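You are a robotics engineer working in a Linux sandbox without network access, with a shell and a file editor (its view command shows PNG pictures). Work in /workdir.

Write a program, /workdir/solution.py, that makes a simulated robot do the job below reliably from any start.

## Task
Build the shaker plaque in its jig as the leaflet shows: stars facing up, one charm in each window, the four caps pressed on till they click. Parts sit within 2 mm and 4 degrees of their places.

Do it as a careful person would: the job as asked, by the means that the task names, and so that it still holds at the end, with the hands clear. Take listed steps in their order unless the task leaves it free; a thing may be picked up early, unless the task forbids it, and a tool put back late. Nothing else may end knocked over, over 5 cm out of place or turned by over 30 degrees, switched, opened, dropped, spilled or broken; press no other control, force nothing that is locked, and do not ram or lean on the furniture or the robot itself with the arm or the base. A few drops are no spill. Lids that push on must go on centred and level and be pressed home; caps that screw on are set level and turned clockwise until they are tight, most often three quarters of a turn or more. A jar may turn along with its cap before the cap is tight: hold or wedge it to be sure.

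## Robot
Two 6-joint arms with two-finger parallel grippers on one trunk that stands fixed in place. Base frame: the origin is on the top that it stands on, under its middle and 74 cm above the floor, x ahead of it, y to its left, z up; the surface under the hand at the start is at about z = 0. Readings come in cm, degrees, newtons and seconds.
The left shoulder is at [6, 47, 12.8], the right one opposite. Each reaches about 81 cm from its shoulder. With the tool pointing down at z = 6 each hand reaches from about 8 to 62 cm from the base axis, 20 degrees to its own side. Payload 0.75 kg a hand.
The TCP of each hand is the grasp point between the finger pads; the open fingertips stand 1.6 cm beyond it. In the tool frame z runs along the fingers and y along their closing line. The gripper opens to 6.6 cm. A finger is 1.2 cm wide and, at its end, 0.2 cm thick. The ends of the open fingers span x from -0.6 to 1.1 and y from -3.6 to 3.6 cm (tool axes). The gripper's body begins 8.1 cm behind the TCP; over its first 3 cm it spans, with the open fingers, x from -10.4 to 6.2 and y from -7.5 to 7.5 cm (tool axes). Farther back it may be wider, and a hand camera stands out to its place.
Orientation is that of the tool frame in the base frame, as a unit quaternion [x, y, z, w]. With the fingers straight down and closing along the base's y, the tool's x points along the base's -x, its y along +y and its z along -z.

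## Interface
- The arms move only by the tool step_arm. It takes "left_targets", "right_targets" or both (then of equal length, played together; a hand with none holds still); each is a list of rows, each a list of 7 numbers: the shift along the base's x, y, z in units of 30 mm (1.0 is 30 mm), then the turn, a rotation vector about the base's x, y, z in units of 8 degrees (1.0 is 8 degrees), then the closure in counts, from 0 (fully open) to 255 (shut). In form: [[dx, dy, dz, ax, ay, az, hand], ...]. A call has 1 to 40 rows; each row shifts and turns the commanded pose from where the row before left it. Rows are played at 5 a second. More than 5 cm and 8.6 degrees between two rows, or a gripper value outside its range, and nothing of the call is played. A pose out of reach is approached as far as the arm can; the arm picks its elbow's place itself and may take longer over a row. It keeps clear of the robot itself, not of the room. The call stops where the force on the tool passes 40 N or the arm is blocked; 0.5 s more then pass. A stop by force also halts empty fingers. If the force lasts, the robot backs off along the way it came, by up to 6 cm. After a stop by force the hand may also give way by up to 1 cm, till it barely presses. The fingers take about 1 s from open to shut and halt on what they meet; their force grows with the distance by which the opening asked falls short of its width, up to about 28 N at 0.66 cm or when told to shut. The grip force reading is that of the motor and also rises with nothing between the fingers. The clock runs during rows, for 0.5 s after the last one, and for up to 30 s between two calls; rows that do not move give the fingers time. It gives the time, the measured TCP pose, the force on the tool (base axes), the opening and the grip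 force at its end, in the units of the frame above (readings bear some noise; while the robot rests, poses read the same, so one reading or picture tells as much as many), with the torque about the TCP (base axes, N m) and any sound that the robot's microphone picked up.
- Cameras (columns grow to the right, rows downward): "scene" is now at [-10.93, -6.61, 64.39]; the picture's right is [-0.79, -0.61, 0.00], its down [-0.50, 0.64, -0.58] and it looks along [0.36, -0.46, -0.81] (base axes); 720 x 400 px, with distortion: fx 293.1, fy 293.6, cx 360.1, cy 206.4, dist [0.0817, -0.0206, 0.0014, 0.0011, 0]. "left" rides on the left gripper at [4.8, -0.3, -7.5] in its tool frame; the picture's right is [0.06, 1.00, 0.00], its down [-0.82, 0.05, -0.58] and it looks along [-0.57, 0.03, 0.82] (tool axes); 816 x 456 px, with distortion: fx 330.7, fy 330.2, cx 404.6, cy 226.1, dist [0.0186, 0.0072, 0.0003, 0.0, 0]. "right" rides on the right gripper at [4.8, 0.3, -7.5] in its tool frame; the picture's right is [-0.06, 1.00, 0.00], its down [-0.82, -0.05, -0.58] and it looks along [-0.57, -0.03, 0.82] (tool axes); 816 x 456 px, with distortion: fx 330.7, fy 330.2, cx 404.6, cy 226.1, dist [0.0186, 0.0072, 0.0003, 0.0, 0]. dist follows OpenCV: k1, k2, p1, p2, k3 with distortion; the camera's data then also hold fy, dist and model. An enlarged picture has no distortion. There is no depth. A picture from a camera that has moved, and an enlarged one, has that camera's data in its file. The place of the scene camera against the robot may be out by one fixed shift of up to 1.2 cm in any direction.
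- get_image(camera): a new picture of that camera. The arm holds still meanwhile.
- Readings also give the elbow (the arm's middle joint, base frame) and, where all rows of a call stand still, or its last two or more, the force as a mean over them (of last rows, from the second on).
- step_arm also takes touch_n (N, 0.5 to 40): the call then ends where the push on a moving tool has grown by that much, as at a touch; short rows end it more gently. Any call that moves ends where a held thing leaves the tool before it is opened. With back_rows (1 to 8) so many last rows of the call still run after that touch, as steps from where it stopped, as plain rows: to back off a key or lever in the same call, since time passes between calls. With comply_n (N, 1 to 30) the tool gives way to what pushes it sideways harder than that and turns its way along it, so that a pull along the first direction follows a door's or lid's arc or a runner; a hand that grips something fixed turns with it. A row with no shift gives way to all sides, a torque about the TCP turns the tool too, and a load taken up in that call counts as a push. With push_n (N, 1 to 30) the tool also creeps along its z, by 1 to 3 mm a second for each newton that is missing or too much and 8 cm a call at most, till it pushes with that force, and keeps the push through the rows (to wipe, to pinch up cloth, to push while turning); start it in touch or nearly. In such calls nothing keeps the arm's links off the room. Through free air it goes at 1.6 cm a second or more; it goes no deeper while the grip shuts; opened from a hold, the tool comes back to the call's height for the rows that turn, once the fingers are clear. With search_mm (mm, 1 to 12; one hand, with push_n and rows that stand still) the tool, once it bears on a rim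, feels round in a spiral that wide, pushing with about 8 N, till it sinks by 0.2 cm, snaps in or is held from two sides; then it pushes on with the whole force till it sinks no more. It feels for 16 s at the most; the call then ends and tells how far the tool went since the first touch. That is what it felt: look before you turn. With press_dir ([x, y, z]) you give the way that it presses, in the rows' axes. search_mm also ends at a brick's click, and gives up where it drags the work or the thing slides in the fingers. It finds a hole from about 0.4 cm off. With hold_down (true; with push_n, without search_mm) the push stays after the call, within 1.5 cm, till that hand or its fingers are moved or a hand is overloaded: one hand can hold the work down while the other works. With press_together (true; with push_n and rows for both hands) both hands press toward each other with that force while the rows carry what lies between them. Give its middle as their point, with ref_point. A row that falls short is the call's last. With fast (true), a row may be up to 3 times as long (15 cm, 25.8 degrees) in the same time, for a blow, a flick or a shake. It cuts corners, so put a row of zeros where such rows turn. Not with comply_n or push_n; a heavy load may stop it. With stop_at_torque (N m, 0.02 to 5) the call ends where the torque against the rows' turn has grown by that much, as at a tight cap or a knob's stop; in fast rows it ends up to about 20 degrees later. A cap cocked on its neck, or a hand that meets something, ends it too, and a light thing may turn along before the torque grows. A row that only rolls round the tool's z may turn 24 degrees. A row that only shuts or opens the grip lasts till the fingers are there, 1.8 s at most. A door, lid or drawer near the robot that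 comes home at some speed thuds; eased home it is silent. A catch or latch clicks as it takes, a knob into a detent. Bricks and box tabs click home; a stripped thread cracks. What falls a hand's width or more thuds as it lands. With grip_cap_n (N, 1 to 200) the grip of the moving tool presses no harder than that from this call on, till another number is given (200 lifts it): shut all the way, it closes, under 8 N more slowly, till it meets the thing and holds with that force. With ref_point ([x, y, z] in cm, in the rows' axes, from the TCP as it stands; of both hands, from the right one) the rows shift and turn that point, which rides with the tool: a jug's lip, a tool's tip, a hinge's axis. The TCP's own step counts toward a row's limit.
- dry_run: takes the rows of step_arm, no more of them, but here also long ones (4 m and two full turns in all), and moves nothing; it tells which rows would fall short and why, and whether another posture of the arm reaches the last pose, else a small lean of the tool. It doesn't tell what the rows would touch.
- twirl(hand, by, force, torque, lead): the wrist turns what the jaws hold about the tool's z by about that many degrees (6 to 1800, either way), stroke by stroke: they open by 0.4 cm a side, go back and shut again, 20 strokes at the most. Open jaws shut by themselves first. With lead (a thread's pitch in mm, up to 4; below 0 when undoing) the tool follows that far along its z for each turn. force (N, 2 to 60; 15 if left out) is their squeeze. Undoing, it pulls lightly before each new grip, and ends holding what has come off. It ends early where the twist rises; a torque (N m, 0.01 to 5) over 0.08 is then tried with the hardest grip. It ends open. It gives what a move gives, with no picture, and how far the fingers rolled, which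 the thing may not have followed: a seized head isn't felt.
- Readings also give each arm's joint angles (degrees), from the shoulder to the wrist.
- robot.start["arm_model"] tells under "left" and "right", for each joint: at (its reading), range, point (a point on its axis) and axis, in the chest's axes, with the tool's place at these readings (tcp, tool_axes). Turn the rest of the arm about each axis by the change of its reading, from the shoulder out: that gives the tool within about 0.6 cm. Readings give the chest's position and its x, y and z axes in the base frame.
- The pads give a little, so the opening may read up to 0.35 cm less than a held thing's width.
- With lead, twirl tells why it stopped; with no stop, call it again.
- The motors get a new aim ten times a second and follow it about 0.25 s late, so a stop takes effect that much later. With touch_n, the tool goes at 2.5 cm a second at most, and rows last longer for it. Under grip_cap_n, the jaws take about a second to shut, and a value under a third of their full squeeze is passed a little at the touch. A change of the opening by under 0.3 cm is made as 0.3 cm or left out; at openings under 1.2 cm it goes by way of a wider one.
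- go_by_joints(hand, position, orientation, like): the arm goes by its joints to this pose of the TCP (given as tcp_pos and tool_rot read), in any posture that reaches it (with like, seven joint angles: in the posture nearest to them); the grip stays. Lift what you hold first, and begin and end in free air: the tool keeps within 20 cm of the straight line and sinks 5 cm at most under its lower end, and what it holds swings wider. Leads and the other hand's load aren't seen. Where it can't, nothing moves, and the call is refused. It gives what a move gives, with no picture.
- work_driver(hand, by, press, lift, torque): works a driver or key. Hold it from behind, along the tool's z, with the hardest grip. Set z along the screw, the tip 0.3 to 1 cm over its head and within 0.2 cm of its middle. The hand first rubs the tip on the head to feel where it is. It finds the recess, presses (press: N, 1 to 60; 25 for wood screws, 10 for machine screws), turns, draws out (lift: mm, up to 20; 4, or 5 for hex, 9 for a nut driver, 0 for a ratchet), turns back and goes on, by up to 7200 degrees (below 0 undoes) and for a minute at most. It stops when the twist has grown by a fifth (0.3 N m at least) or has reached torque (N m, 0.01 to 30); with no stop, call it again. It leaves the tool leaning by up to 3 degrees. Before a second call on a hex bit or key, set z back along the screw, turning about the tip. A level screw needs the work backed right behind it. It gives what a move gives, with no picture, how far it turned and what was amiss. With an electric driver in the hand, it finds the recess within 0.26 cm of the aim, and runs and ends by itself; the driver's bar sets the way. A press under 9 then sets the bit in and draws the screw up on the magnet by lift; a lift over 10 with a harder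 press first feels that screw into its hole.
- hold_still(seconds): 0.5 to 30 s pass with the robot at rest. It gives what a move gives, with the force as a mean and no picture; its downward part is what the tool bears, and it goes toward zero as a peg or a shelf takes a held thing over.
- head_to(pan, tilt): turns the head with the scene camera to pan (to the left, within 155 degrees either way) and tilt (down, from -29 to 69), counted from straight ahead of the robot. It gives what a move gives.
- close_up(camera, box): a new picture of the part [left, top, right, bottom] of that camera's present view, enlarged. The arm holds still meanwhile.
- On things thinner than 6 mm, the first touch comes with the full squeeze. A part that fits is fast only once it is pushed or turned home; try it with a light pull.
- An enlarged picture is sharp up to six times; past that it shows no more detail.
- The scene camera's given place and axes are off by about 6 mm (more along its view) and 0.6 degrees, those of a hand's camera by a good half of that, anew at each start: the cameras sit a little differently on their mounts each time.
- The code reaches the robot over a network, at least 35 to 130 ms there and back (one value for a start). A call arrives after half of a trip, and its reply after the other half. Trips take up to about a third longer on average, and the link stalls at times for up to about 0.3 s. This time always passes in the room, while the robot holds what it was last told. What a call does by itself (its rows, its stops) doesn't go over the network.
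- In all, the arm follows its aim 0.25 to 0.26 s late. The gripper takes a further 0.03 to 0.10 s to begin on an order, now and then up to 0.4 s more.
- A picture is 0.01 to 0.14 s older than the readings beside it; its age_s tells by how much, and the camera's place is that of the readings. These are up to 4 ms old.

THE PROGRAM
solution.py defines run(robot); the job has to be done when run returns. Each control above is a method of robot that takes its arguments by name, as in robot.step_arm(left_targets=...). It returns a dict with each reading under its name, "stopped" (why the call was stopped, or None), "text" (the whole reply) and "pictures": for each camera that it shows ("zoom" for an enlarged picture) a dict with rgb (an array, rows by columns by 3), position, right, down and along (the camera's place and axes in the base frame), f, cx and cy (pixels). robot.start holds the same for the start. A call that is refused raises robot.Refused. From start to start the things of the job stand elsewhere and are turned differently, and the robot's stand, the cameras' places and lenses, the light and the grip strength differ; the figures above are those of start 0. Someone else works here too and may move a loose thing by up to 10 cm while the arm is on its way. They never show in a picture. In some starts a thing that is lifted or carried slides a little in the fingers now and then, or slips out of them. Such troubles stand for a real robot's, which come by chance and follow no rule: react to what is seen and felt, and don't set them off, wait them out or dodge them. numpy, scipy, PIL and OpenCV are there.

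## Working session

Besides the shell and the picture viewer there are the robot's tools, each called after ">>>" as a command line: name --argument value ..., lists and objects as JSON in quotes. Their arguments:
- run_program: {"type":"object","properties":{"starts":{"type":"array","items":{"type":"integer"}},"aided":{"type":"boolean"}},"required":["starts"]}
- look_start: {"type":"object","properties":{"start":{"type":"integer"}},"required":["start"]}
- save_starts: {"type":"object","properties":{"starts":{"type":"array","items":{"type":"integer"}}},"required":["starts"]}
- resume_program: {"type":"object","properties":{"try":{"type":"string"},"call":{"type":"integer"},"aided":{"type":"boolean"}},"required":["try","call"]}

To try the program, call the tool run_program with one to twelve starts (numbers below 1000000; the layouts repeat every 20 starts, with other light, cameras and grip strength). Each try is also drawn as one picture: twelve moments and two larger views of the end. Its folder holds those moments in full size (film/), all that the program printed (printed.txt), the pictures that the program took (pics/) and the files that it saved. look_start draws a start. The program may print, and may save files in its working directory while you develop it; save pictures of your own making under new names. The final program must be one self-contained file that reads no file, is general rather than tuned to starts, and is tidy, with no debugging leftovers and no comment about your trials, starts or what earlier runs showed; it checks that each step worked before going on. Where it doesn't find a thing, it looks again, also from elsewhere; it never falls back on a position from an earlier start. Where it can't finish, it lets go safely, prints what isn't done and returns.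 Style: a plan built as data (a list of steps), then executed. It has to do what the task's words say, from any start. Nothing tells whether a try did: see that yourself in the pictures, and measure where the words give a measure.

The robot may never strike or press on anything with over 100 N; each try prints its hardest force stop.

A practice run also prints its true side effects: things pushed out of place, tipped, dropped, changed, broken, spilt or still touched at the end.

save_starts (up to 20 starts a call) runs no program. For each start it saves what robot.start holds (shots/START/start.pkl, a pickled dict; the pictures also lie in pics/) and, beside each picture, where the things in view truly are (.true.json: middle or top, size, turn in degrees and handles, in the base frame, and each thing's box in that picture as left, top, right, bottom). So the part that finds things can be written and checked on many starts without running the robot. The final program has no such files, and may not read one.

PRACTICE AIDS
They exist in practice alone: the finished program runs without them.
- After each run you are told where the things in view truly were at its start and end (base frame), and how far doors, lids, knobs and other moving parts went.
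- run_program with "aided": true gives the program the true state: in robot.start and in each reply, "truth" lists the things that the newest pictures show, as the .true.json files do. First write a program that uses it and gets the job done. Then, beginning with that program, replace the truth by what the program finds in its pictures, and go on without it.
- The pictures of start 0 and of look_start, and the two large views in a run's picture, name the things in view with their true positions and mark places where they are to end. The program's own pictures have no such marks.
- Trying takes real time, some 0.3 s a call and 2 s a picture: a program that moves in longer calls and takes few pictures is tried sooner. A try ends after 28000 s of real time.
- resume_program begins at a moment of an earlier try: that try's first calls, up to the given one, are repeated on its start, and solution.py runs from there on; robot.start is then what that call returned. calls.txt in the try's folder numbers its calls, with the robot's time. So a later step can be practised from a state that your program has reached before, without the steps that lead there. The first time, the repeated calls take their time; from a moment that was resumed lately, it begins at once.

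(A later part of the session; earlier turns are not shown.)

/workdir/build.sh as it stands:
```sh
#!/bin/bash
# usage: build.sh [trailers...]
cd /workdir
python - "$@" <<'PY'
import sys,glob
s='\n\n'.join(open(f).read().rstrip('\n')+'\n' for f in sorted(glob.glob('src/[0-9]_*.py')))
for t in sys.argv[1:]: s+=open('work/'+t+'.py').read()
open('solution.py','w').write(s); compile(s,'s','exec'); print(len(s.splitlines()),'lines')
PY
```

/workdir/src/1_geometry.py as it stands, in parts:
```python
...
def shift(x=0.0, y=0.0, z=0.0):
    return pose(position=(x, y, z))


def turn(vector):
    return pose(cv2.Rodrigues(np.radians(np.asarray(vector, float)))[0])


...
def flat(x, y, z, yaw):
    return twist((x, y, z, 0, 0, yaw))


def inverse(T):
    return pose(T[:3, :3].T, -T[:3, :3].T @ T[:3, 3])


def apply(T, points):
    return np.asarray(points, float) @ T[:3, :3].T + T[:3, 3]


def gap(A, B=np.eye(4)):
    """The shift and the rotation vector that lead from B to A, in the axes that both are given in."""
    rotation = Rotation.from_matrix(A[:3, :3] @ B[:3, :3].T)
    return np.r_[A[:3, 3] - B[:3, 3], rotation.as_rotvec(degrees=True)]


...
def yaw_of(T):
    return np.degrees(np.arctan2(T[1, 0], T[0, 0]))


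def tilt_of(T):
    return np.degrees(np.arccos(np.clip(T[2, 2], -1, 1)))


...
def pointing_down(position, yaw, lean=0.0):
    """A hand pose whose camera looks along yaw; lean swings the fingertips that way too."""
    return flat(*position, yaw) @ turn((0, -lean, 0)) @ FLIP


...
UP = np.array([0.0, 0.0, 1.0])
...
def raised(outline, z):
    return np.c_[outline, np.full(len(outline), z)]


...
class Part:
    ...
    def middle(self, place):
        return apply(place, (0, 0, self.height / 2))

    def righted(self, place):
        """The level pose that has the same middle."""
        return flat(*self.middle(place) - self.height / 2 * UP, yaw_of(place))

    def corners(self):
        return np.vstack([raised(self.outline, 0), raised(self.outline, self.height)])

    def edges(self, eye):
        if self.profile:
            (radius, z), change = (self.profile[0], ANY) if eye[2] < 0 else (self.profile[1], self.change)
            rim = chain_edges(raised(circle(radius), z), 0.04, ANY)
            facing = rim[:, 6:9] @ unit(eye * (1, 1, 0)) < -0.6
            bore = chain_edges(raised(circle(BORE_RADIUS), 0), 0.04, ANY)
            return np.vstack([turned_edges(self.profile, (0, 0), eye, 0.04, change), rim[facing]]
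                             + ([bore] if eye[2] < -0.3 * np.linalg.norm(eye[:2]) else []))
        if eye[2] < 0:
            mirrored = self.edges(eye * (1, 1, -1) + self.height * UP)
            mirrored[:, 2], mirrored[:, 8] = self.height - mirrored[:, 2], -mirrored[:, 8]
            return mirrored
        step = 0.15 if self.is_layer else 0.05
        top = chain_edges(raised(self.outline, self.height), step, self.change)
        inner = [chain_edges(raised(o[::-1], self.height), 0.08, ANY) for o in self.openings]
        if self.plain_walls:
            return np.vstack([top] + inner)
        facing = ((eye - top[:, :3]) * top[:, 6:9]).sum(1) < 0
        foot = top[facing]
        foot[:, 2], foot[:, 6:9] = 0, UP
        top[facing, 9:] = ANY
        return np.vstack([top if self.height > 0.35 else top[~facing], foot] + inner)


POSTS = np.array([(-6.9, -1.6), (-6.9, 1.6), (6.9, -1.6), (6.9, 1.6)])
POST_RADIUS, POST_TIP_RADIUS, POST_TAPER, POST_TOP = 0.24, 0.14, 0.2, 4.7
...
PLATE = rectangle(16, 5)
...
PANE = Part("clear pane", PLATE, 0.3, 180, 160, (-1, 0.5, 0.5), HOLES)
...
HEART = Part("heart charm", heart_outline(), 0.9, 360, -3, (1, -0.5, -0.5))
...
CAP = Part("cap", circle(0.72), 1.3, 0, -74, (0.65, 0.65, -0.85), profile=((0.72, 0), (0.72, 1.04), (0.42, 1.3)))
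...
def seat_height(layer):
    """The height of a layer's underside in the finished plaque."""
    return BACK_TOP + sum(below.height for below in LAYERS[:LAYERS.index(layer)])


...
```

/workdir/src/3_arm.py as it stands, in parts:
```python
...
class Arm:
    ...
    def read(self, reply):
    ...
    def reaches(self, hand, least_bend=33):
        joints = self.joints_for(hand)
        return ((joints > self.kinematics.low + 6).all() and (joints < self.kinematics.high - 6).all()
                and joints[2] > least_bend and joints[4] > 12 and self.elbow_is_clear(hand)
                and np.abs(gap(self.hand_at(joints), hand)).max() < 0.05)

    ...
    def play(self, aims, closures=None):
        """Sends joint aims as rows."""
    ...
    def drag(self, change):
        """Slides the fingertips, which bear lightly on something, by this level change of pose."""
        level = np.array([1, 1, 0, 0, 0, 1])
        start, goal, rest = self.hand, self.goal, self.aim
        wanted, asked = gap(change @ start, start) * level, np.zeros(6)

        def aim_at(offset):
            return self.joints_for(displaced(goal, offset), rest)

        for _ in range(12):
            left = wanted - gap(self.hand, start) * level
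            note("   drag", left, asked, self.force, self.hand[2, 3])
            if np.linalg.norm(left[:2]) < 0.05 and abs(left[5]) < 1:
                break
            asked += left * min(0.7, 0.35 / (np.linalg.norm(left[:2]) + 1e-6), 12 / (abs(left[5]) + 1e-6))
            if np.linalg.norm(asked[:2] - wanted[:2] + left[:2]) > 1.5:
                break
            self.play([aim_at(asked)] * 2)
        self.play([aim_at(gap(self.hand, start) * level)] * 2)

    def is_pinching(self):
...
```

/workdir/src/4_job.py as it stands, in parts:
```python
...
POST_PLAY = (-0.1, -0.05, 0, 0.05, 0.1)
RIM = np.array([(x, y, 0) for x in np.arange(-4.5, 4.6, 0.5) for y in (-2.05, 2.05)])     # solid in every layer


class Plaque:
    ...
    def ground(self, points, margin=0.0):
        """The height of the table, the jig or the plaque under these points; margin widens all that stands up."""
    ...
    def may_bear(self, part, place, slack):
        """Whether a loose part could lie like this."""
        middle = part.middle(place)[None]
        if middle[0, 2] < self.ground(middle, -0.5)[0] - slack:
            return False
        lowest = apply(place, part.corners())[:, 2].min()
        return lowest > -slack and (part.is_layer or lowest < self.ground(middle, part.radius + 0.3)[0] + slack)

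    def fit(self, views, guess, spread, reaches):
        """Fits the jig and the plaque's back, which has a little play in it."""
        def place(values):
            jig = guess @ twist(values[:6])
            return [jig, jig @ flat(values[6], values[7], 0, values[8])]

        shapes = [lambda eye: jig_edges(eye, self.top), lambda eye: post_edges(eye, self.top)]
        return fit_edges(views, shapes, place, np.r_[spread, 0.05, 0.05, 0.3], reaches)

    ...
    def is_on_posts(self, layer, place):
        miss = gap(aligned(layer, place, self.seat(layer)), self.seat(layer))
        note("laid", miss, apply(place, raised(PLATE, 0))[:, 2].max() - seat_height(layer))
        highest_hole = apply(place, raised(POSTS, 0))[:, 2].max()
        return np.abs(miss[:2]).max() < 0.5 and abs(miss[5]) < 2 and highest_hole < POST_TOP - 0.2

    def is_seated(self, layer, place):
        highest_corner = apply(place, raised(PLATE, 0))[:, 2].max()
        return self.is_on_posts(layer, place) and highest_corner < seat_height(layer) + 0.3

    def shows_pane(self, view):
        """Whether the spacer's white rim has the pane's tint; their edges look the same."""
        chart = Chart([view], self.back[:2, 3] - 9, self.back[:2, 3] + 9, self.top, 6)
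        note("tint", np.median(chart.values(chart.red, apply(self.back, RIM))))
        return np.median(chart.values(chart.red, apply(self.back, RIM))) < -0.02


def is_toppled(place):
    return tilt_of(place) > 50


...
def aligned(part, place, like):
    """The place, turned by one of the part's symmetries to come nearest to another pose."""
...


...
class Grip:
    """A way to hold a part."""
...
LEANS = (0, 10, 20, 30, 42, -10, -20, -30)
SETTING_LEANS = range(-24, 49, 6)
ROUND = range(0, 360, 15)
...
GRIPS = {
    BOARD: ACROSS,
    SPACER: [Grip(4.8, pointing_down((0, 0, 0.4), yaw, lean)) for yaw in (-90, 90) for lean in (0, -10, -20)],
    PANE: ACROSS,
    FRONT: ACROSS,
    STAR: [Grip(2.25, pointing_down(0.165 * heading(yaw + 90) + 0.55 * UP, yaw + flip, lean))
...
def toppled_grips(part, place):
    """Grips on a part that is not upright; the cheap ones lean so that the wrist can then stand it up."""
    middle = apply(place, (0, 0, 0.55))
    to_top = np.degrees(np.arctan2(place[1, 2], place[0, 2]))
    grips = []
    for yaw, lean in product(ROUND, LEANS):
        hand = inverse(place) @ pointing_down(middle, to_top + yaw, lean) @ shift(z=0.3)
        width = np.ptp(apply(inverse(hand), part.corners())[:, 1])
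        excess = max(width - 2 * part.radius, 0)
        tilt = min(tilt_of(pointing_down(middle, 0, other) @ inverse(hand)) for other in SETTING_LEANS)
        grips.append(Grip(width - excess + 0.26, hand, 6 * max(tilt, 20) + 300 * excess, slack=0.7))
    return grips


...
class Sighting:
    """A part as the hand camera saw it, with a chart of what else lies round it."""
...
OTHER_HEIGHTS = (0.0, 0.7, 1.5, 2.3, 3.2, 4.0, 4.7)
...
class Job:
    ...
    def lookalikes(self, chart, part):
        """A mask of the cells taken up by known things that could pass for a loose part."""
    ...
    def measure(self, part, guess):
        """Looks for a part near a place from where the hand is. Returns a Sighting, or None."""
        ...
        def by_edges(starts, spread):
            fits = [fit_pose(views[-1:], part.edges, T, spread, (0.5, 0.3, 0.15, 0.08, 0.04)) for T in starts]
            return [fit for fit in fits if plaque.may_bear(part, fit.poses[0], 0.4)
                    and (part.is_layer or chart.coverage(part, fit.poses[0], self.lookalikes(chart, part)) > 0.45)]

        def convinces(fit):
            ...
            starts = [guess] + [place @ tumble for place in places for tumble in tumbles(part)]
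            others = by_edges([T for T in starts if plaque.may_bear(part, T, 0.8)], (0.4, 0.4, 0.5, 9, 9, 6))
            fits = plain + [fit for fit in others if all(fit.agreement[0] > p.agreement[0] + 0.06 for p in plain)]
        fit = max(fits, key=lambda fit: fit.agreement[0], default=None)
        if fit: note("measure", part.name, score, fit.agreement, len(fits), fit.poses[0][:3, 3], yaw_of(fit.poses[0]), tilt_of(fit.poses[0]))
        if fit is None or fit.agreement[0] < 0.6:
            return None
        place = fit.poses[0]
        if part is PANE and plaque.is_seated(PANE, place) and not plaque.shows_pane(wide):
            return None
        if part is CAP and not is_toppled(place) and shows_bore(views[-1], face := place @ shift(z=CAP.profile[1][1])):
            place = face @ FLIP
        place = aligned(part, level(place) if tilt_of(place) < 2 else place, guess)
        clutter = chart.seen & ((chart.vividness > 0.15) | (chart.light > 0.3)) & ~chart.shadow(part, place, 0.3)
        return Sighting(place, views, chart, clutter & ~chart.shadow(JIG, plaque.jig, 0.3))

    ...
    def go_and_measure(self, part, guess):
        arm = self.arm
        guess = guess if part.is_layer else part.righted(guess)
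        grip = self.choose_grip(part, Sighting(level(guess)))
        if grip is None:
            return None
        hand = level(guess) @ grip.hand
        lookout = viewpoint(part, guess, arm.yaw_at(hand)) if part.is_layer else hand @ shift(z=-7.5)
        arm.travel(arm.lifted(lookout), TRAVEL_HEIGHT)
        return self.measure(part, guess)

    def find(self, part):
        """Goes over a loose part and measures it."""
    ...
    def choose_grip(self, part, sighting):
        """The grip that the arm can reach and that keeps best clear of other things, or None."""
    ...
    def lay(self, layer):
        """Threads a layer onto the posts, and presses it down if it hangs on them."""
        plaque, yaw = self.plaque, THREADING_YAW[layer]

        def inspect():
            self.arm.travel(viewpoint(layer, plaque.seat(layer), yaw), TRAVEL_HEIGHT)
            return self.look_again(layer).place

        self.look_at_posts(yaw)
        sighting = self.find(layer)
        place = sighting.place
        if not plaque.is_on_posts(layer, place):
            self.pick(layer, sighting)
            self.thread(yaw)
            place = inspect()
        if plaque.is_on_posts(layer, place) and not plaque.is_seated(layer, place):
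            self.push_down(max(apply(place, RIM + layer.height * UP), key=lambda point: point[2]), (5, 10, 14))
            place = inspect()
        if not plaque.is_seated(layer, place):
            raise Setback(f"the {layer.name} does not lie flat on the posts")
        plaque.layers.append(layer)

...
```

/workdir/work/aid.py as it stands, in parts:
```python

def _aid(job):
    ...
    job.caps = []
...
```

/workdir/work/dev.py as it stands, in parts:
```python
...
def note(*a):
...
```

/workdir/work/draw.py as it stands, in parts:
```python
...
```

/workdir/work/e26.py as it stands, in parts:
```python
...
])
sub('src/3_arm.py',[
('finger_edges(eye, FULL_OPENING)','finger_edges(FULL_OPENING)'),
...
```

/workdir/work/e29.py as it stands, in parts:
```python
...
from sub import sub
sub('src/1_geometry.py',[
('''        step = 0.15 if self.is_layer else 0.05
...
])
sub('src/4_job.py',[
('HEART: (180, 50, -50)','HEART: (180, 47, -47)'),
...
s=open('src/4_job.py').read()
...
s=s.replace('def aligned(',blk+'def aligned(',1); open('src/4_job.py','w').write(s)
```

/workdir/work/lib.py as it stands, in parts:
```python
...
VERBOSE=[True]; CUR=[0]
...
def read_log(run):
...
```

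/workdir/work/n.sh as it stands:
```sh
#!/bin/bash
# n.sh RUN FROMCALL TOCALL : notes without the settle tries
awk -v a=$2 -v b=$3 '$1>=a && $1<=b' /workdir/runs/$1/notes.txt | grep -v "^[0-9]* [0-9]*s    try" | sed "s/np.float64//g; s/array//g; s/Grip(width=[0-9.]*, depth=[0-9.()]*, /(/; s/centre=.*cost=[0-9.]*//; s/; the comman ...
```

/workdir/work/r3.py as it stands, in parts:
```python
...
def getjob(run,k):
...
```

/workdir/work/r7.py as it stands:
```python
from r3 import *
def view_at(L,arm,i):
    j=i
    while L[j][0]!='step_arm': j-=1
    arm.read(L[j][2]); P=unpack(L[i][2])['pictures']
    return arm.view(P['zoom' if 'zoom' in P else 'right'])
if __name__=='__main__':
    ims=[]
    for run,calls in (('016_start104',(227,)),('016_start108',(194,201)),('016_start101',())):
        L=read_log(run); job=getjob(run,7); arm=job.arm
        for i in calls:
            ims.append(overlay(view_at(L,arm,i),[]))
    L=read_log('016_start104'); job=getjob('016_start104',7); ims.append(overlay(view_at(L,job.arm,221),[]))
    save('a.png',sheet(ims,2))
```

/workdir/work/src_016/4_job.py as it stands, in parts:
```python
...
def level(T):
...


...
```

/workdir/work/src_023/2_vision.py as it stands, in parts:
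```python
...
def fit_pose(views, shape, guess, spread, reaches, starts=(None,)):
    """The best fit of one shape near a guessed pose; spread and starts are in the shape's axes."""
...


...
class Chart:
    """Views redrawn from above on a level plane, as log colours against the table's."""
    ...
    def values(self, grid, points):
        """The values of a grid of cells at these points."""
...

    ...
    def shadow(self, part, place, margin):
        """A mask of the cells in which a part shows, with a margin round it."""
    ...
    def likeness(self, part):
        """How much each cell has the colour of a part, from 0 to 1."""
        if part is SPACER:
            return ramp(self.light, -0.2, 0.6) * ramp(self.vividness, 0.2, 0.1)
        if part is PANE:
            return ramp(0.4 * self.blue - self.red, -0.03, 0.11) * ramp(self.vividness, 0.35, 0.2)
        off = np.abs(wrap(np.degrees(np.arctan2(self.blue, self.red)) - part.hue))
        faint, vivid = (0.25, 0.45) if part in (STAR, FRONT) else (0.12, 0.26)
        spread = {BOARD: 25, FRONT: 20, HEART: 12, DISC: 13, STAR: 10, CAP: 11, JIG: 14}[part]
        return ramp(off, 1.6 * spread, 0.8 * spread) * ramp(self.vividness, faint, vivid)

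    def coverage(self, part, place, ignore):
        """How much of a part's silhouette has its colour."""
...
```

```bash
cd /workdir && cp -r src work/src_029 && python - <<'E'
import re
p='src/4_job.py'; s=open(p).read()
def sub(a,b):
    global s
    assert s.count(a)==1,(s.count(a),a); s=s.replace(a,b)
sub('''RIM = np.array([(x, y, 0) for x in np.arange(-4.5, 4.6, 0.5) for y in (-2.05, 2.05)])     # solid in every layer
''','''SIDES = [np.array([(x, y, 0) for x in np.arange(-4.5, 4.6, 0.5)]) for y in (-2.05, 2.05)]     # solid in every layer
ENDS = [np.array([(end * x, y, 0) for x in (6.1, 7.5) for y in np.arange(-1, 1.1, 0.25)]) for end in (-1, 1)]
''')
sub('''        lowest = apply(place, part.corners())[:, 2].min()
        return lowest > -slack and (part.is_layer or lowest < self.ground(middle, part.radius + 0.3)[0] + slack)
''','''        lowest = apply(place, part.corners())[:, 2].min()
        if part.is_layer:
            return lowest > -slack and not self.pierces(part, place, slack)
        return -slack < lowest < self.ground(middle, part.radius + 0.3)[0] + slack

    def pierces(self, layer, place, slack):
        """Whether a post would stick through a layer where it is solid."""
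        feet, tips = (apply(inverse(place) @ self.back, raised(POSTS, z)) for z in (0, POST_TOP))
        crossings = tips - (tips - feet) * tips[:, 2:] / (tips - feet)[:, 2:]
        return any(layer.depth_at(point) > slack - 0.15 for point in crossings[tips[:, 2] > slack + 0.1])
''')
sub('''        """Whether the spacer's white rim has the pane's tint; their edges look the same."""
        chart = Chart([view], self.back[:2, 3] - 9, self.back[:2, 3] + 9, self.top, 6)
        note("tint", np.median(chart.values(chart.red, apply(self.back, RIM))))
        return np.median(chart.values(chart.red, apply(self.back, RIM))) < -0.02
''','''        """Whether the spacer has the tint of a pane that lies on it. A pane that hangs higher tints it more."""
        chart = Chart([view], self.back[:2, 3] - 9, self.back[:2, 3] + 9, self.top, 6)
        tints = [np.median(chart.values(chart.red, apply(self.back, strip))) for strip in SIDES + ENDS]
        note("tint", np.array(tints))
        return max(tints) < -0.02 and np.median(tints) > -0.09
''')
sub('''            return [fit for fit in fits if plaque.may_bear(part, fit.poses[0], 0.4)
                    and (part.is_layer or chart.coverage(part, fit.poses[0], self.lookalikes(chart, part)) > 0.45)]
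''','''            return [fit for fit in fits if plaque.may_bear(part, fit.poses[0], 0.4) and has_colour(fit.poses[0])]

        def has_colour(place):
            if part is PANE and plaque.is_seated(PANE, place):
                return plaque.shows_pane(wide)      # the spacer's edges pass for the pane's
            return part.is_layer or chart.coverage(part, place, self.lookalikes(chart, part)) > 0.45
''')
sub('''        if part is PANE and plaque.is_seated(PANE, place) and not plaque.shows_pane(wide):
            return None
''','')
sub('max(apply(place, RIM + layer.height * UP), key=lambda point: point[2]), (5, 10, 14))','max(apply(place, np.vstack(SIDES) + layer.height * UP), key=lambda p: p[2]), (5, 10, 14))')
sub('''        note("laid", miss, apply(place, raised(PLATE, 0))[:, 2].max() - seat_height(layer))
''','')
sub('''            place = inspect()
        if not plaque.is_seated(layer, place):
''','''            place = inspect()
        note("laid", gap(aligned(layer, place, plaque.seat(layer)), plaque.seat(layer)))
        if not plaque.is_seated(layer, place):
''')
open(p,'w').write(s)
p='src/1_geometry.py'; s=open(p).read()
sub('''    def edges(self, eye):
        if self.profile:''','''    def depth_at(self, point):
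        """How far a point, seen from above, lies within the solid."""
        depths = [cv2.pointPolygonTest(np.float32(outline), tuple(point[:2]), True)
                  for outline in (self.outline, *self.openings)]
        return min([depths[0]] + [-depth for depth in depths[1:]])

    def edges(self, eye):
        if self.profile:''')
open(p,'w').write(s)
p='src/3_arm.py'; s=open(p).read()
sub('12 / (abs(left[5]) + 1e-6))','7 / (abs(left[5]) + 1e-6))')
sub('''            self.play([aim_at(asked)] * 2)
        self.play([aim_at(gap(self.hand, start) * level)] * 2)
''','''            self.play([aim_at(asked)] * 2)
        self.play(list(np.linspace(self.aim, aim_at(gap(self.hand, start) * level), 5)[1:]))
''')
open(p,'w').write(s)
E
cd work && cat r3.py | head -20; cat > q21.py <<'E'
from r7 import *
import time,sys,lib
lib.VERBOSE[0]=False
# re-measure the layers near the plaque
for run in sys.argv[1:]:
    L=read_log(run); N=open(f'/workdir/runs/{run}/notes.txt').read().splitlines(); n={}
    for l in N:
        w=l.split()
        if '=====' in l: st=f'{w[3]}_{w[0]}'; first=True
        m=re.match(r'(\d+) \d+s measure (clear pane|starry board|spacer frame|teal front frame) ([\d.-]+) \[([\d. ]+)\] \d+ \[(.*?)\] (\S+) (\S+)',l)
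        if not m: continue
        p=np.array(m[5].split(),float); part={p.name:p for p in GRIPS}[m[2]]; was,first=first,False
        n[part]=n.get(part,0)+1
        if p[1]<-30 or n[part]>6: continue
        job=getjob(run,st); arm=job.arm; arm.slips=0; plaque=job.plaque; i=int(m[1]); wide=view_at(L,arm,i); arm.look=lambda: wide
        guess=job.leads[part][0] if was and job.leads[part] and job.leads[part][0][1,3]>-32 else aligned(part,plaque.seat(part),flat(0,0,0,float(m[6]))) if not was else flat(*p,float(m[6]))
        tr=L[i][2].get('truth'); tr=tr['things'] if isinstance(tr,dict) else tr
        c=[x for x in tr if {'clear pane':'pane','starry board':'starry','spacer frame':'spacer','teal front frame':'teal fr'}[m[2]] in x['name']]; c=c[0] if c else None
        t=time.time(); s=job.measure(part,guess); t=time.time()-t
        seat=plaque.seat(part)
        true_seated=c and c.get('tilt',0)<1 and abs(c['centre'][2]-seat_height(part)-part.height/2)<0.12 and abs(c['centre'][1]+23.25)<0.3
        ok=s is not None and plaque.is_seated(part,s.place)
        if true_seated and ok: print('.',end='',flush=True); continue
        print('\n',run[:3],run[9:],i,part.name[:5],'old',(p-seat[:3,3]).round(1),round(float(m[7])),'new',s and (gap(aligned(part,s.place,seat),seat).round(1),plaque.is_on_posts(part,s.place),ok),'T',c and (c['centre'],c.get('tilt')),end='',flush=True)
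E
(python q21.py 029_start1051 029_start1054 029_start1045 023_start42 023_start51 024_start60 024_start61 024_start63 024_start1004 029_start1042 029_start1048 029_start1057 > a.txt 2>&1 & python q21.py 027_start1030 027_start1031 027_start1032 027_start1033 027_start1035 027_start1036 027_start1037 024_start65 024_start66 024_start1018 > b.txt 2>&1; wait); cat a.txt b.txt | sed 's/np\.\(True\|False\)_/\1/g; s/array//g; s/  */ /g' | cut -c1-170
```

```text
from lib import *
import lib
VERBOSE[0]=False
def getjob(run,k):
    ns=dict(vars(lib)); src=open('/workdir/work/dev.py').read()
    a=src.index('def _load'); b=src.index('def _wrap'); ns['_PARTS']={p.name:p for p in (JIG,)+tuple(GRIPS)}
    exec(src[a:b],ns); return ns['_load'](pickle.load(open(f'/workdir/runs/{run}/state{k}.pkl','rb')),None)
if __name__=='__main__':
  for run in ('015_start101','015_start102','015_start117'):
    L=read_log(run); job=getjob(run,10); arm=job.arm
    N=[l.split() for l in open(f'/workdir/runs/{run}/notes.txt')]
    idx=None
    for l in N:
        if len(l)>4 and l[2]=='=====': idx=int(l[5]) if l[4]=='fit_cap' else None; seen=[]
        if idx is None or len(l)<4: continue
        if l[2]=='refine' or (l[2:4]==['in','hand'] and len(seen)==1):
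            i=int(l[0]); j=i
            while L[j][0]!='step_arm': j-=1
            arm.read(L[j][2])
            V=[arm.view(unpack(L[m][2])['pictures'][c]) for m,c in ((i-1,'right'),(i,'zoom'))]

 029 1051 28 starr old [10.8 -0.4 -0.6] 0 new (([10.8, -0.4, -0.6, 0. , 0. , -7.8]), False, False) T ([38.7, -23.6, 1.6], 0)
 029 1051 54 starr old [ 0.2 -0.8 2.7] 0 new (([ 0.2, -0.8, 2.7, -0.1, 0. , 0.4]), False, False) T ([28.0, -24.0, 4.9], 0).
 029 1051 120 space old [ 0.5 -0.8 2.4] 0 new (([ 0.5, -0.8, 2.4, 0. , 0.1, 0.7]), False, False) T ([28.4, -23.9, 5.2], 0).
 029 1051 357 clear old [ 0. 0.1 -0.3] 0 new (([-0.1, -0. , 0.1, -3.2, -1.1, -0.2]), True, False) T ([27.9, -26.6, 4.5], 7)
 029 1051 389 teal old [-0.3 -0.1 1.1] 0 new (([-0.3, -0.1, 1.1, -0.1, 0. , 0.3]), False, False) T ([27.6, -23.4, 5.2], 2)
 029 1054 28 starr old [11. -0.1 -0.7] 0 new (([11. , -0.1, -0.7, 0. , 0. , -0.1]), False, False) T ([38.9, -23.2, 1.6], 0)
 029 1054 57 starr old [ 0.1 -0.2 2.7] 0 new (([ 0. , -0.2, 2.7, -0.1, -0. , -0.2]), False, False) T ([27.9, -23.5, 4.9], 0).
 029 1054 113 space old [ 0. -0.3 2.4] 0 new (([ 0. , -0.3, 2.4, 0.1, 0.1, -0.6]), False, False) T ([27.9, -23.5, 5.2], 0).
 029 1054 367 clear old [-0.5 0.9 1.4] 0 new (([-0.5, 0.9, 1.4, 0.2, -0. , 6.3]), False, False) T ([27.4, -22.3, 4.9], 0).
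 029 1054 422 teal old [ 0.5 -1.5 0.6] 5 new (([ 0.6, -1.5, 0.6, -4.9, 0.5, -0.7]), False, False) T ([28.4, -24.6, 4.5], 5).
 029 1045 28 starr old [11.3 0.1 -0.6] 0 new (([11.3, 0.1, -0.6, 0. , 0. , 6.8]), False, False) T ([39.2, -23.2, 1.6], 0)
 029 1045 55 starr old [ 0.3 -0.7 2.7] 0 new (([ 0.3, -0.7, 2.7, -0.2, 0.1, 0.3]), False, False) T ([28.2, -23.9, 4.9], 0).
 029 1045 111 space old [-0.2 -0.3 2.4] 0 new (([-0.2, -0.3, 2.4, 0.1, 0.1, 0.2]), False, False) T ([27.8, -23.5, 5.2], 0)...
 023 42 28 starr old [11. -0.1 -0.6] 0 new (([11. , -0.1, -0.6, 0. , 0. , -0. ]), False, False) T ([38.9, -23.2, 1.6], 0)..
 023 42 257 clear old [0.1 0. 0.1] 9 new (([ 0.1, 0. , 0.1, -0.6, 9. , -0.2]), True, False) T ([28.1, -23.1, 3.8], 10)
 023 42 260 clear old [0.1 0. 0.1] 9 new (([ 0.1, 0. , 0.2, 0.9, 9.9, -0.1]), True, False) T ([28.1, -23.1, 3.8], 10)
 023 42 297 clear old [0.9 0.3 1.8] 2 new (([ 0.9, 0.3, 1.8, 0.2, -2.4, 0.7]), False, False) T ([28.9, -23.1, 6.1], 11)
 023 51 28 starr old [10.8 -0.4 -0.6] 0 new (([10.8, -0.4, -0.6, 0. , 0. , -7.9]), False, False) T ([38.7, -23.6, 1.6], 0).....
 024 60 28 starr old [10.3 -0.6 -0.6] 0 new (([10.3, -0.6, -0.6, 0. , 0. , -3.3]), False, False) T ([38.2, -23.7, 1.6], 0)....
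 024 61 28 starr old [10.1 -0.4 -0.6] 0 new (([10.1, -0.4, -0.6, 0. , 0. , 1.2]), False, False) T ([38.0, -23.6, 1.6], 0)....
 024 63 28 starr old [10.6 -0.5 -0.6] 0 new (([10.6, -0.5, -0.6, 0. , 0. , 0. ]), False, False) T ([38.5, -23.7, 1.6], 0)....
 024 1004 28 starr old [11. 0. -0.7] 0 new (([11. , 0. , -0.7, 0. , 0. , -0.1]), False, False) T ([38.9, -23.2, 1.6], 0)....
 029 1042 28 starr old [11. -0.1 -0.6] 0 new (([11. , -0.1, -0.6, 0. , 0. , 0. ]), False, False) T ([38.9, -23.2, 1.6], 0)
 029 1042 50 starr old [ 0.1 -0. 0. ] 8 new (([ 0.1, -0. , 0. , -0.9, -8.1, -0.1]), True, False) T ([27.9, -23.3, 2.2], 0)..
 029 1048 28 starr old [11. -0. -0.7] 0 new (([11. , -0. , -0.7, 0. , 0. , -0. ]), False, False) T ([43.9, -23.2, 1.6], 0)
 029 1048 50 starr old [ 9.1 -0.3 -0.6] 1 new (([ 9. , -0.3, -0.3, 0.2, 2.2, -0. ]), False, False) T ([42.0, -23.5, 1.6], 0)
 029 1048 53 starr old [ 9.1 -0.3 -0.6] 0 new (([ 9.1, -0.3, -0.6, -0.1, -0. , -0. ]), False, False) T ([42.0, -23.5, 1.6], 0).
 029 1048 115 space old [ 0.1 -0.9 2.4] 0 new (([ 0.1, -0.9, 2.4, -0. , 0. , 0.7]), False, False) T ([33.0, -24.2, 5.2], 0).
 029 1057 28 starr old [11. -0. -0.6] 0 new (([11. , -0. , -0.6, 0. , 0. , -0. ]), False, False) T ([43.9, -23.2, 1.6], 0)
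 029 1057 54 starr old [ 0.3 -0.4 2.7] 0 new (([ 0.3, -0.4, 2.7, -0.1, -0.1, 0.5]), False, False) T ([33.2, -23.6, 4.9], 0).
 029 1057 117 space old [ 0.3 -0.8 2.4] 0 new (([ 0.3, -0.8, 2.4, 0. , 0.1, 0.8]), False, False) T ([33.1, -24.1, 5.2], 0).
 027 1030 28 starr old [11. -0. -0.6] 0 new (([11. , -0. , -0.7, 0. , 0. , -0.1]), False, False) T ([38.9, -23.2, 1.6], 0)
 027 1030 54 starr old [-0. -0. 0.] 4 new (([-0. , -0.1, 0.1, -0.4, -5.6, -0.1]), True, False) T ([27.9, -23.2, 2.2], 0).
 027 1030 90 space old [ 0.2 -0.4 2.4] 0 new (([ 0.2, -0.4, 2.4, 0.2, 0.1, 0.5]), False, False) T ([28.2, -23.6, 5.2], 0)...
 027 1031 29 starr old [10.8 -0.4 -0.6] 0 new (([10.8, -0.4, -0.6, 0. , 0. , -7.8]), False, False) T ([38.7, -23.6, 1.6], 0).....
 027 1032 28 starr old [11. -0.3 -0.7] 0 new (([11. , -0.3, -0.7, 0. , 0. , -0.2]), False, False) T ([43.9, -23.2, 1.6], 0)
 027 1032 52 starr old [0. 0. 1.5] 9 new (([ 0. , 0. , 1.5, 8. , -0.2, -0.1]), False, False) T ([33.0, -23.3, 3.6], 8)
 027 1032 93 starr old [11. -0.3 -0.7] 0 new (([11. , -0.3, -0.7, -0.4, 0. , 0.3]), False, False) T ([43.8, -23.3, 1.6], 0)...
 027 1032 390 clear old [ 0.3 -0.3 1.5] 0 new (([ 0.3, -0.3, 1.5, -0.3, 0. , 0.2]), False, False) T ([33.3, -23.5, 4.9], 0)
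 027 1032 461 clear old [-0.1 -0.9 1.4] 0 new (([-0.1, -0.9, 1.4, -0.2, 0. , 1.2]), False, False) T ([32.9, -24.1, 4.9], 0)..
 027 1033 29 starr old [10.7 0.5 -0.6] 0 new (([10.7, 0.5, -0.6, 0. , 0. , 0.1]), False, False) T ([38.6, -22.7, 1.6], 0)
 027 1033 62 starr old [-0. -0. -0.] 5 new (([-0. , -0.1, -0. , -0.8, -6.7, -0.4]), True, False) T ([27.9, -23.2, 2.2], 0)...
 027 1035 28 starr old [11. 0. -0.6] 0 new (([11. , 0. , -0.6, 0. , 0. , -0.1]), False, False) T ([38.9, -23.2, 1.6], 0).....
 027 1036 28 starr old [11. 0.1 -0.6] 0 new (([11. , 0.1, -0.6, 0. , 0. , -0.1]), False, False) T ([38.9, -23.2, 1.6], 0)....
 027 1036 373 teal old [ 2.7 -5.8 -0.1] 23 new (([ 2.7, -5.8, -0.1, -0.3, 22.7, -0.6]), False, False) T ([30.7, -29.0, 3.7], 23)
 027 1036 376 teal old [ 2.7 -5.8 -0.1] 23 new (([ 2.7, -5.8, -0.1, -0.3, 22.7, -0.6]), False, False) T ([30.7, -29.0, 3.7], 23).
 027 1037 28 starr old [11. -0. -0.6] 0 new (([11. , -0. , -0.6, 0. , 0. , -0.1]), False, False) T ([43.9, -23.2, 1.6], 0).....
 024 65 28 starr old [11.3 0.1 -0.6] 0 new (([11.3, 0.1, -0.6, 0. , 0. , 6.9]), False, False) T ([39.2, -23.2, 1.6], 0)....
 024 66 28 starr old [10.1 -0.8 -0.6] 0 new (([10.1, -0.8, -0.6, 0. , 0. , -2.3]), False, False) T ([38.0, -24.0, 1.6], 0)....
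 024 1018 28 starr old [10.7 -0.7 -0.6] 0 new (([10.7, -0.7, -0.6, 0. , 0. , 5.5]), False, False) T ([38.6, -23.4, 1.6], 0)....
```

```bash
cd /workdir && python - <<'E'
p='src/4_job.py'; s=open(p).read()
def sub(a,b):
    global s
    assert s.count(a)==1,(s.count(a),a); s=s.replace(a,b)
sub('''    def shows_pane(self, view):
        """Whether the spacer has the tint of a pane that lies on it. A pane that hangs higher tints it more."""
        chart = Chart([view], self.back[:2, 3] - 9, self.back[:2, 3] + 9, self.top, 6)
        tints = [np.median(chart.values(chart.red, apply(self.back, strip))) for strip in SIDES + ENDS]
        note("tint", np.array(tints))
        return max(tints) < -0.02 and np.median(tints) > -0.09
''','''    def shows_pane(self, view, place):
        """Whether the spacer is tinted all over as by a pane at this place: the more if the pane hangs above it."""
        chart = Chart([view], self.back[:2, 3] - 9, self.back[:2, 3] + 9, self.top, 6)
        tints = [-np.median(chart.values(chart.red, apply(self.back, strip))) for strip in SIDES + ENDS]
        hangs = np.median(tints) > 0.09
        return min(tints) > max(0.015, 0.3 * np.median(tints)) and not (hangs and self.is_seated(PANE, place))
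''')
sub('''            if part is PANE and plaque.is_seated(PANE, place):
                return plaque.shows_pane(wide)      # the spacer's edges pass for the pane's
''','''            if part is PANE and plaque.is_on_posts(PANE, place):
                return plaque.shows_pane(wide, place)   # the spacer's edges pass for the pane's
''')
open(p,'w').write(s)
E
cd work; sed -i 's/if p\[1\]<-30 or n\[part\]>6/if p[1]<-30 or n[part]>6 or part is not PANE/' q21.py
(python q21.py 029_start1051 029_start1054 029_start1045 023_start42 023_start51 024_start60 024_start61 024_start63 024_start1004 023_start41 023_start44 023_start47 023_start48 023_start49 023_start50 023_start53 023_start55 023_start56 023_start59 > a.txt 2>&1 & python q21.py 027_start1030 027_start1031 027_start1032 027_start1033 027_start1035 027_start1036 027_start1037 024_start65 024_start66 024_start1018 022_start1004 022_start1006 022_start1007 022_start1012 022_start1018 022_start25 > b.txt 2>&1; wait); cat a.txt b.txt | sed 's/np\.\(True\|False\)_/\1/g; s/array//g; s/  */ /g' | cut -c1-170
```

```text
 029 1051 357 clear old [ 0. 0.1 -0.3] 0 new (([ -0.1, 0. , 0.6, 0.3, -22.5, 0.2]), False, False) T ([27.9, -26.6, 4.5], 7)
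 029 1054 367 clear old [-0.5 0.9 1.4] 0 new (([-0.5, 0.9, 1.4, 0.2, -0. , 6.3]), False, False) T ([27.4, -22.3, 4.9], 0)..
 023 42 257 clear old [0.1 0. 0.1] 9 new (([ 0.1, 0. , 0.1, -0.6, 9. , -0.2]), True, False) T ([28.1, -23.1, 3.8], 10)
 023 42 260 clear old [0.1 0. 0.1] 9 new (([ 0.1, 0. , 0.2, 0.9, 9.9, -0.1]), True, False) T ([28.1, -23.1, 3.8], 10)
 023 42 297 clear old [0.9 0.3 1.8] 2 new (([ 0.9, 0.3, 1.8, 0.2, -2.4, 0.7]), False, False) T ([28.9, -23.1, 6.1], 11)..................
 027 1032 390 clear old [ 0.3 -0.3 1.5] 0 new (([ 0.3, -0.3, 1.5, -0.3, 0. , 0.2]), False, False) T ([33.3, -23.5, 4.9], 0)
 027 1032 461 clear old [-0.1 -0.9 1.4] 0 new (([-0.1, -0.9, 1.4, -0.2, 0. , 1.2]), False, False) T ([32.9, -24.1, 4.9], 0)..............
```

```bash
cd /workdir/work && cat > q22.py <<'E'
from r7 import *
import lib
run='029_start1051'; L=read_log(run); job=getjob(run,'9_350'); arm=job.arm; plaque=job.plaque; wide=view_at(L,arm,357); part=PANE
seat=plaque.seat(PANE); print(job.leads[PANE][0][:3,3],yaw_of(job.leads[PANE][0]),yaw_of(seat), wide.eye)
for dy in (-2.5,-3,-3.4,-4):
  for pitch in (8,-8):
    T=shift(0,dy,1.0)@seat@turn((0,pitch,0))
    f=fit_pose([wide],part.edges,T,(0.4,0.4,0.5,9,9,6),(0.5,0.3,0.15,0.08,0.04)); print(dy,pitch,f.agreement,gap(f.poses[0],seat),plaque.may_bear(part,f.poses[0],.4))
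for z in OTHER_HEIGHTS:
    s,T=Chart([wide], seat[:2, 3] - 12.4, seat[:2, 3] + 12.4, z + .3,6).find(part)[0]; print(z,round(s,2),gap(aligned(part,T,seat),seat))
E
python q22.py
```

```text
[ 28.2  -23.23   4.7 ] 90.2041683198212 -90.07281943912653 [ 28.01 -32.01  19.04]
-2.5 8 [0.52] [ 0.04 -2.31  0.98  6.49 -2.54 -1.96] False
-2.5 -8 [0.62] [ 0.02 -2.25  0.73 -8.36 -0.12  0.36] True
-3 8 [0.44] [ 0.03 -2.96  0.92  6.42  1.3  -1.72] False
-3 -8 [0.7] [-0.   -3.19  0.86 -7.98  0.57  0.85] True
-3.4 8 [0.48] [ 0.02 -3.4   0.88  6.61 -1.78 -2.04] False
-3.4 -8 [0.67] [ 0.   -3.26  0.89 -7.62  0.57  0.84] True
-4 8 [0.45] [ 0.01 -3.8   0.9   7.67 -1.15 -2.11] False
-4 -8 [0.61] [ 0.01 -3.82  0.96 -7.49 -0.9   0.9 ] True
0.0 0.35 [ 0.27 -0.57 -3.31 -0.07  0.04  6.07]
0.7 0.42 [-0.23 -1.23 -2.61 -0.07  0.04  0.07]
1.5 0.51 [-0.07 -1.9  -1.81 -0.07  0.04  0.07]
2.3 0.57 [-0.07 -2.57 -1.01 -0.07  0.04  0.07]
3.2 0.62 [-0.07 -0.57 -0.11 -0.07  0.04  0.07]
4.0 0.57 [-0.07 -1.23  0.69 -0.07  0.04  0.07]
4.7 0.53 [-0.07 -2.07  1.39 -0.07  0.04  3.07]
```

```bash
cd /workdir && python - <<'E'
p='src/4_job.py'; s=open(p).read()
def sub(a,b):
    global s
    assert s.count(a)==1,(s.count(a),a); s=s.replace(a,b)
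i=s.index('    def shows_pane'); j=s.index('def is_toppled')
s=s[:i]+'''    def shows_pane(self, view, place):
        """Whether the spacer is tinted wherever a pane at this place covers it; one that hangs above tints it more."""
        chart = Chart([view], self.back[:2, 3] - 9, self.back[:2, 3] + 9, self.top, 6)
        covered = chart.shadow(PANE, place, 0) & chart.seen
        strips = [apply(self.back, strip) for strip in SIDES + ENDS]
        tints = [-np.median(chart.values(chart.red, s)) for s in strips if chart.values(covered, s).mean() > 0.8]
        if not tints:
            return True
        hangs = np.median(tints) > 0.09
        return min(tints) > max(0.015, 0.3 * np.median(tints)) and not (hangs and self.is_seated(PANE, place))


'''+s[j:]
sub('''            if part is PANE and plaque.is_on_posts(PANE, place):
''','''            if part is PANE:
''')
open(p,'w').write(s)
E
cd work; sed -i 's/if p\[1\]<-30 or n\[part\]>6 or part/if n[part]>6 or part/; s/        if true_seated and ok:/        if (true_seated and ok) or (s and p[1]<-30 and np.abs(s.place[:3,3]-p).max()<0.15):/' q21.py
(python q21.py 029_start1051 029_start1054 029_start1045 023_start42 023_start51 024_start60 024_start61 024_start63 024_start1004 023_start41 023_start44 023_start47 023_start48 023_start49 023_start50 023_start53 023_start55 023_start56 023_start59 > a.txt 2>&1 & python q21.py 027_start1030 027_start1031 027_start1032 027_start1033 027_start1035 027_start1036 027_start1037 024_start65 024_start66 024_start1018 022_start1004 022_start1006 022_start1007 022_start1012 022_start1018 022_start25 > b.txt 2>&1; wait); cat a.txt b.txt | sed 's/np\.\(True\|False\)_/\1/g; s/array//g; s/  */ /g' | cut -c1-170
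```

```text
.
 029 1051 357 clear old [ 0. 0.1 -0.3] 0 new (([ 0. , -2.1, 1.5, -3. , 26.1, -1. ]), False, False) T ([27.9, -26.6, 4.5], 7).
 029 1054 342 clear old [ 2.2 -21. -1.8] 0 new None T ([30.3, -44.0, 1.6], 0)
 029 1054 367 clear old [-0.5 0.9 1.4] 0 new (([-0.5, 0.9, 1.4, 0.2, -0. , 6.3]), False, False) T ([27.4, -22.3, 4.9], 0)..
 029 1045 512 clear old [ 2. -21.1 -1.9] 0 new (([ 0.1, -0.1, 0.7, 0.9, -19.2, -0.5]), False, False) T ([29.8, -44.2, 1.6], 0)
 029 1045 534 clear old [ 1.4 -19.2 -1.2] 19 new (([ 1.5, -18.9, -1.8, 0.2, 5.7, -4.4]), False, False) T ([29.3, -42.7, 1.6], 0)
 029 1045 537 clear old [ 1.5 -19.5 -1.9] 0 new (([ 0.1, 0.1, 0.7, -0.1, -20.7, -0.1]), False, False) T ([29.3, -42.7, 1.6], 0)..
 023 42 211 clear old [ 2. -20.7 -1.9] 0 new (([ 0. , 0.2, -0.3, 0.1, 0.1, 0.2]), True, True) T ([29.9, -43.7, 1.6], 0)
 023 42 245 clear old [ 5.6 -20.6 -1.1] 19 new None T ([28.1, -23.1, 3.8], 10)
 023 42 257 clear old [0.1 0. 0.1] 9 new (([ 0.1, 0. , 0.1, -0.6, 9. , -0.2]), True, False) T ([28.1, -23.1, 3.8], 10)
 023 42 260 clear old [0.1 0. 0.1] 9 new (([ 0.1, 0. , 0.2, 0.9, 9.9, -0.1]), True, False) T ([28.1, -23.1, 3.8], 10)
 023 42 297 clear old [0.9 0.3 1.8] 2 new (([ 0.9, 0.3, 1.8, 0.2, -2.4, 0.7]), False, False) T ([28.9, -23.1, 6.1], 11)...............
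 023 47 292 clear old [ 2.3 -20. -1.9] 0 new (([ 2.3, -20.3, -1.9, 0.1, 0.1, 0.3]), False, False) T ([30.2, -43.5, 1.6], 0)
 023 47 310 clear old [ 2.1 -21.7 0.3] 34 new (([ 1.9, -20.4, -1.7, 0.4, -9.6, 0.8]), False, False) T ([29.9, -43.6, 1.6], 0)
 023 47 313 clear old [ 1.9 -20.3 -1.8] 4 new None T ([29.9, -43.6, 1.6], 0)......
 023 50 209 clear old [ 2.7 -19.9 -1.9] 0 new None T ([30.6, -43.1, 1.6], 0)..........
 027 1030 397 clear old [ 2.6 -20.1 -1.9] 0 new None T ([30.6, -43.1, 1.6], 0)..
 027 1031 272 clear old [ 1.6 -20.1 -1.9] 0 new (([ 0.1, 0.1, -0.1, 0.1, 0.1, -0.1]), True, True) T ([29.5, -43.3, 1.6], 0)..
 027 1032 363 clear old [ 2.3 -20.6 -1.8] 0 new (([ 6.6, -3.7, -0.3, 1.5, 10.3, 0.1]), False, False) T ([35.0, -43.2, 1.6], 0)
 027 1032 390 clear old [ 0.3 -0.3 1.5] 0 new (([ 0.3, -0.3, 1.5, -0.3, 0. , 0.2]), False, False) T ([33.3, -23.5, 4.9], 0).
 027 1032 461 clear old [-0.1 -0.9 1.4] 0 new (([-0.1, -0.9, 1.4, -0.2, 0. , 1.2]), False, False) T ([32.9, -24.1, 4.9], 0).......
 027 1036 318 clear old [ 1.2 -16.4 -2.1] 8 new None T ([29.0, -39.7, 1.4], 6)..
 027 1037 406 clear old [ 2.1 -20.9 -2. ] 0 new None T ([34.9, -44.0, 1.6], 0)..........
 022 1006 205 clear old [ 2. -20.9 -1.9] 0 new None T ([29.9, -44.0, 1.6], 0)..
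 022 1007 196 clear old [ 2.3 -20.4 -1.9] 0 new (([ 6.2, -2.2, 0.1, -0.9, 15.5, -0.6]), False, False) T ([30.2, -43.5, 1.6], 0).......
```

```bash
cd /workdir && python - <<'E'
p='src/4_job.py'; s=open(p).read()
def sub(a,b):
    global s
    assert s.count(a)==1,(s.count(a),a); s=s.replace(a,b)
sub("covered = chart.shadow(PANE, place, 0) & chart.seen","covered = chart.shadow(PANE, place, 0)")
open(p,'w').write(s)
E
work/n.sh 029_start1057 280 345 170; grep -n "=====" runs/029_start1057/notes.txt | cut -c1-60 | sed -n 8,14p
```

```text
280 417s grip 92.00 0.00 2.08 cost 25.01 clash 0
283 421s measure heart charm 0.93 [0.96] 2 [ 20.89 -12.43 0.06] -83.95 0.01
284 421s grip 96.05 0.00 2.08 cost 29.36 clash 0
287 423s measure heart charm 0.92 [0.96] 2 [ 20.86 -12.44 0.07] -83.92 0.01
292 435s at grip [-0.02 -0.16 -0.06 -0.36 0.1 0.12] [ 0.3 -0.9 0.8]
293 437s shut 1.96 33.30 [-0.06 -0.19 -0.19 -0.69 0.25 0.04]
298 444s in hand heart charm [0.93] [-0.02 -0. 0.02 -0.04 0.03 0.03] 1.96
300 444s seated [0.98] [-0. 0.02 -0.04 -0.01 0. 0.01]
303 451s INJECTED heart charm [ 34.82 -24.1 4.72] 1.15
303 451s SETBACK injected slip
306 456s ===== 6 put_in heart charm t 456.00
307 456s grip 90.84 0.00 2.08 cost 52.39 clash 0.45
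310 458s measure heart charm 0.61 [0.96] 66 [ 34.47 -24. 3.07] -138.58 89.90
310 458s truth (([ 32.6, -23.4, 3. ]), {'tilt': 90})
311 458s grip 116.31 0.00 2.49 cost 868.58 clash 0.53
314 465s measure heart charm 0.60 [0.96] 1 [ 34.49 -24.01 3.03] -138.53 89.84
314 465s truth (([ 32.6, -23.4, 3. ]), {'tilt': 90})
318 477s SETBACK the fingers do not get down beside the heart charm
321 482s ===== 6 put_in heart charm t 481.50
322 482s grip 41.47 0.00 2.08 cost 1.86 clash 0.17
325 486s measure heart charm 0.49 [0.87] 19 [ 34.7 -23.76 3.12] 41.37 89.13
325 486s truth (([ 32.6, -23.4, 3. ]), {'tilt': 90})
326 486s grip 161.36 0.00 2.70 cost 887.66 clash 0.47
329 496s measure heart charm 0.59 [0.97] 8 [ 33.95 -23.3 3.03] 41.38 90.17
329 496s truth (([ 32.6, -23.4, 3. ]), {'tilt': 90})
329 496s SETBACK the heart charm has moved
332 504s ===== 6 put_in heart charm t 504.00
333 504s grip 41.38 0.00 2.08 cost 1.79 clash 0.17
336 510s measure heart charm 0.49 [0.76] 14 [ 34.02 -23.19 3.32] -139.42 91.09
336 510s truth (([ 32.6, -23.4, 3. ]), {'tilt': 90})
337 510s grip 25.60 0.00 1.72 cost 780.65 clash 0.29
340 516s measure heart charm 0.51 [0.96] 4 [ 33.8 -23.28 3.05] 40.92 89.82
340 516s truth (([ 32.6, -23.4, 3. ]), {'tilt': 90})
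340 516s SETBACK the heart charm has moved
343 524s ===== 6 put_in heart charm t 523.70
344 524s grip 40.92 0.00 2.08 cost 1001.16 clash 0.14
93:145 216s ===== 5 put_in star charm t 215.70
106:170 248s ===== 5 put_in star charm t 247.90
179:279 417s ===== 6 put_in heart charm t 416.90
193:306 456s ===== 6 put_in heart charm t 456.00
203:321 482s ===== 6 put_in heart charm t 481.50
211:332 504s ===== 6 put_in heart charm t 504.00
219:343 524s ===== 6 put_in heart charm t 523.70
```

```bash
cd /workdir && python - <<'E'
p='src/4_job.py'; s=open(p).read()
def sub(a,b):
    global s
    assert s.count(a)==1,(s.count(a),a); s=s.replace(a,b)
sub('''    for yaw, lean in product(ROUND, LEANS):
        hand = inverse(place) @ pointing_down(middle, to_top + yaw, lean) @ shift(z=0.3)
        width = np.ptp(apply(inverse(hand), part.corners())[:, 1])
        excess = max(width - 2 * part.radius, 0)
        tilt = min(tilt_of(pointing_down(middle, 0, other) @ inverse(hand)) for other in SETTING_LEANS)
        grips.append(Grip(width - excess + 0.26, hand, 6 * max(tilt, 20) + 300 * excess, slack=0.7))
    return grips
''','''    for yaw, lean, rise in product(ROUND, LEANS, (0,) if part is CAP else (0, 0.4, 0.8)):
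        hand = inverse(place) @ pointing_down(middle + rise * UP, to_top + yaw, lean) @ shift(z=0.3)
        corners = apply(inverse(hand), part.corners())
        width = np.ptp(corners[corners[:, 2] < (0.2 if rise else np.inf), 1])
        excess = max(width - 2 * part.radius, 0)
        tilt = min(tilt_of(pointing_down(middle, 0, other) @ inverse(hand)) for other in SETTING_LEANS)
        cost = 6 * max(tilt, 20) + 300 * excess + 400 * rise * (width > 1.2) + 100 * rise
        grips.append(Grip(width - excess + 0.26, hand, cost, slack=0.7))
    return grips
''')
sub('''        guess = guess if part.is_layer else part.righted(guess)
        grip = self.choose_grip(part, Sighting(level(guess)))
        if grip is None:
            return None
        hand = level(guess) @ grip.hand
''','''        upright = level(guess) if part.is_layer else part.righted(guess)
        grip = self.choose_grip(part, Sighting(upright))
        if grip is None:
            return None
        hand = upright @ grip.hand
''')
open(p,'w').write(s)
E
cd work && cat > q23.py <<'E'
from r7 import *
import lib,time
run='029_start1057'; L=read_log(run); job=getjob(run,'6_306'); arm=job.arm; plaque=job.plaque
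arm.may_go=lambda h: arm.reaches(h)
wv=view_at(L,arm,309); z=view_at(L,arm,310); arm.look=lambda: wv; arm.zoom=lambda *a: z
s=job.measure(HEART,job.leads[HEART][0]); print(HEART.middle(s.place), apply(s.place,HEART.corners())[:,2].min(), apply(s.place,HEART.corners())[:,2].max())
lib.VERBOSE[0]=True; t=time.time(); g=job.choose_grip(HEART,s); print(time.time()-t,(s.place@g.hand)[:3,3],g.width,g.cost)
E
python q23.py
```

```text
[ 34.18 -23.66   3.07] 2.3658000438174143 4.381935895878156
0 grip 41.31 0.00 1.16 cost 621.81 clash 0
0.3602147102355957 [ 34.11 -23.59   3.57] 1.1616912888996636 619.4188610007238
```

```bash
cd /workdir && echo "029_start1057 6_306 9" > work/resume.txt && ./build.sh dev resume
```

```text
1936 lines
```

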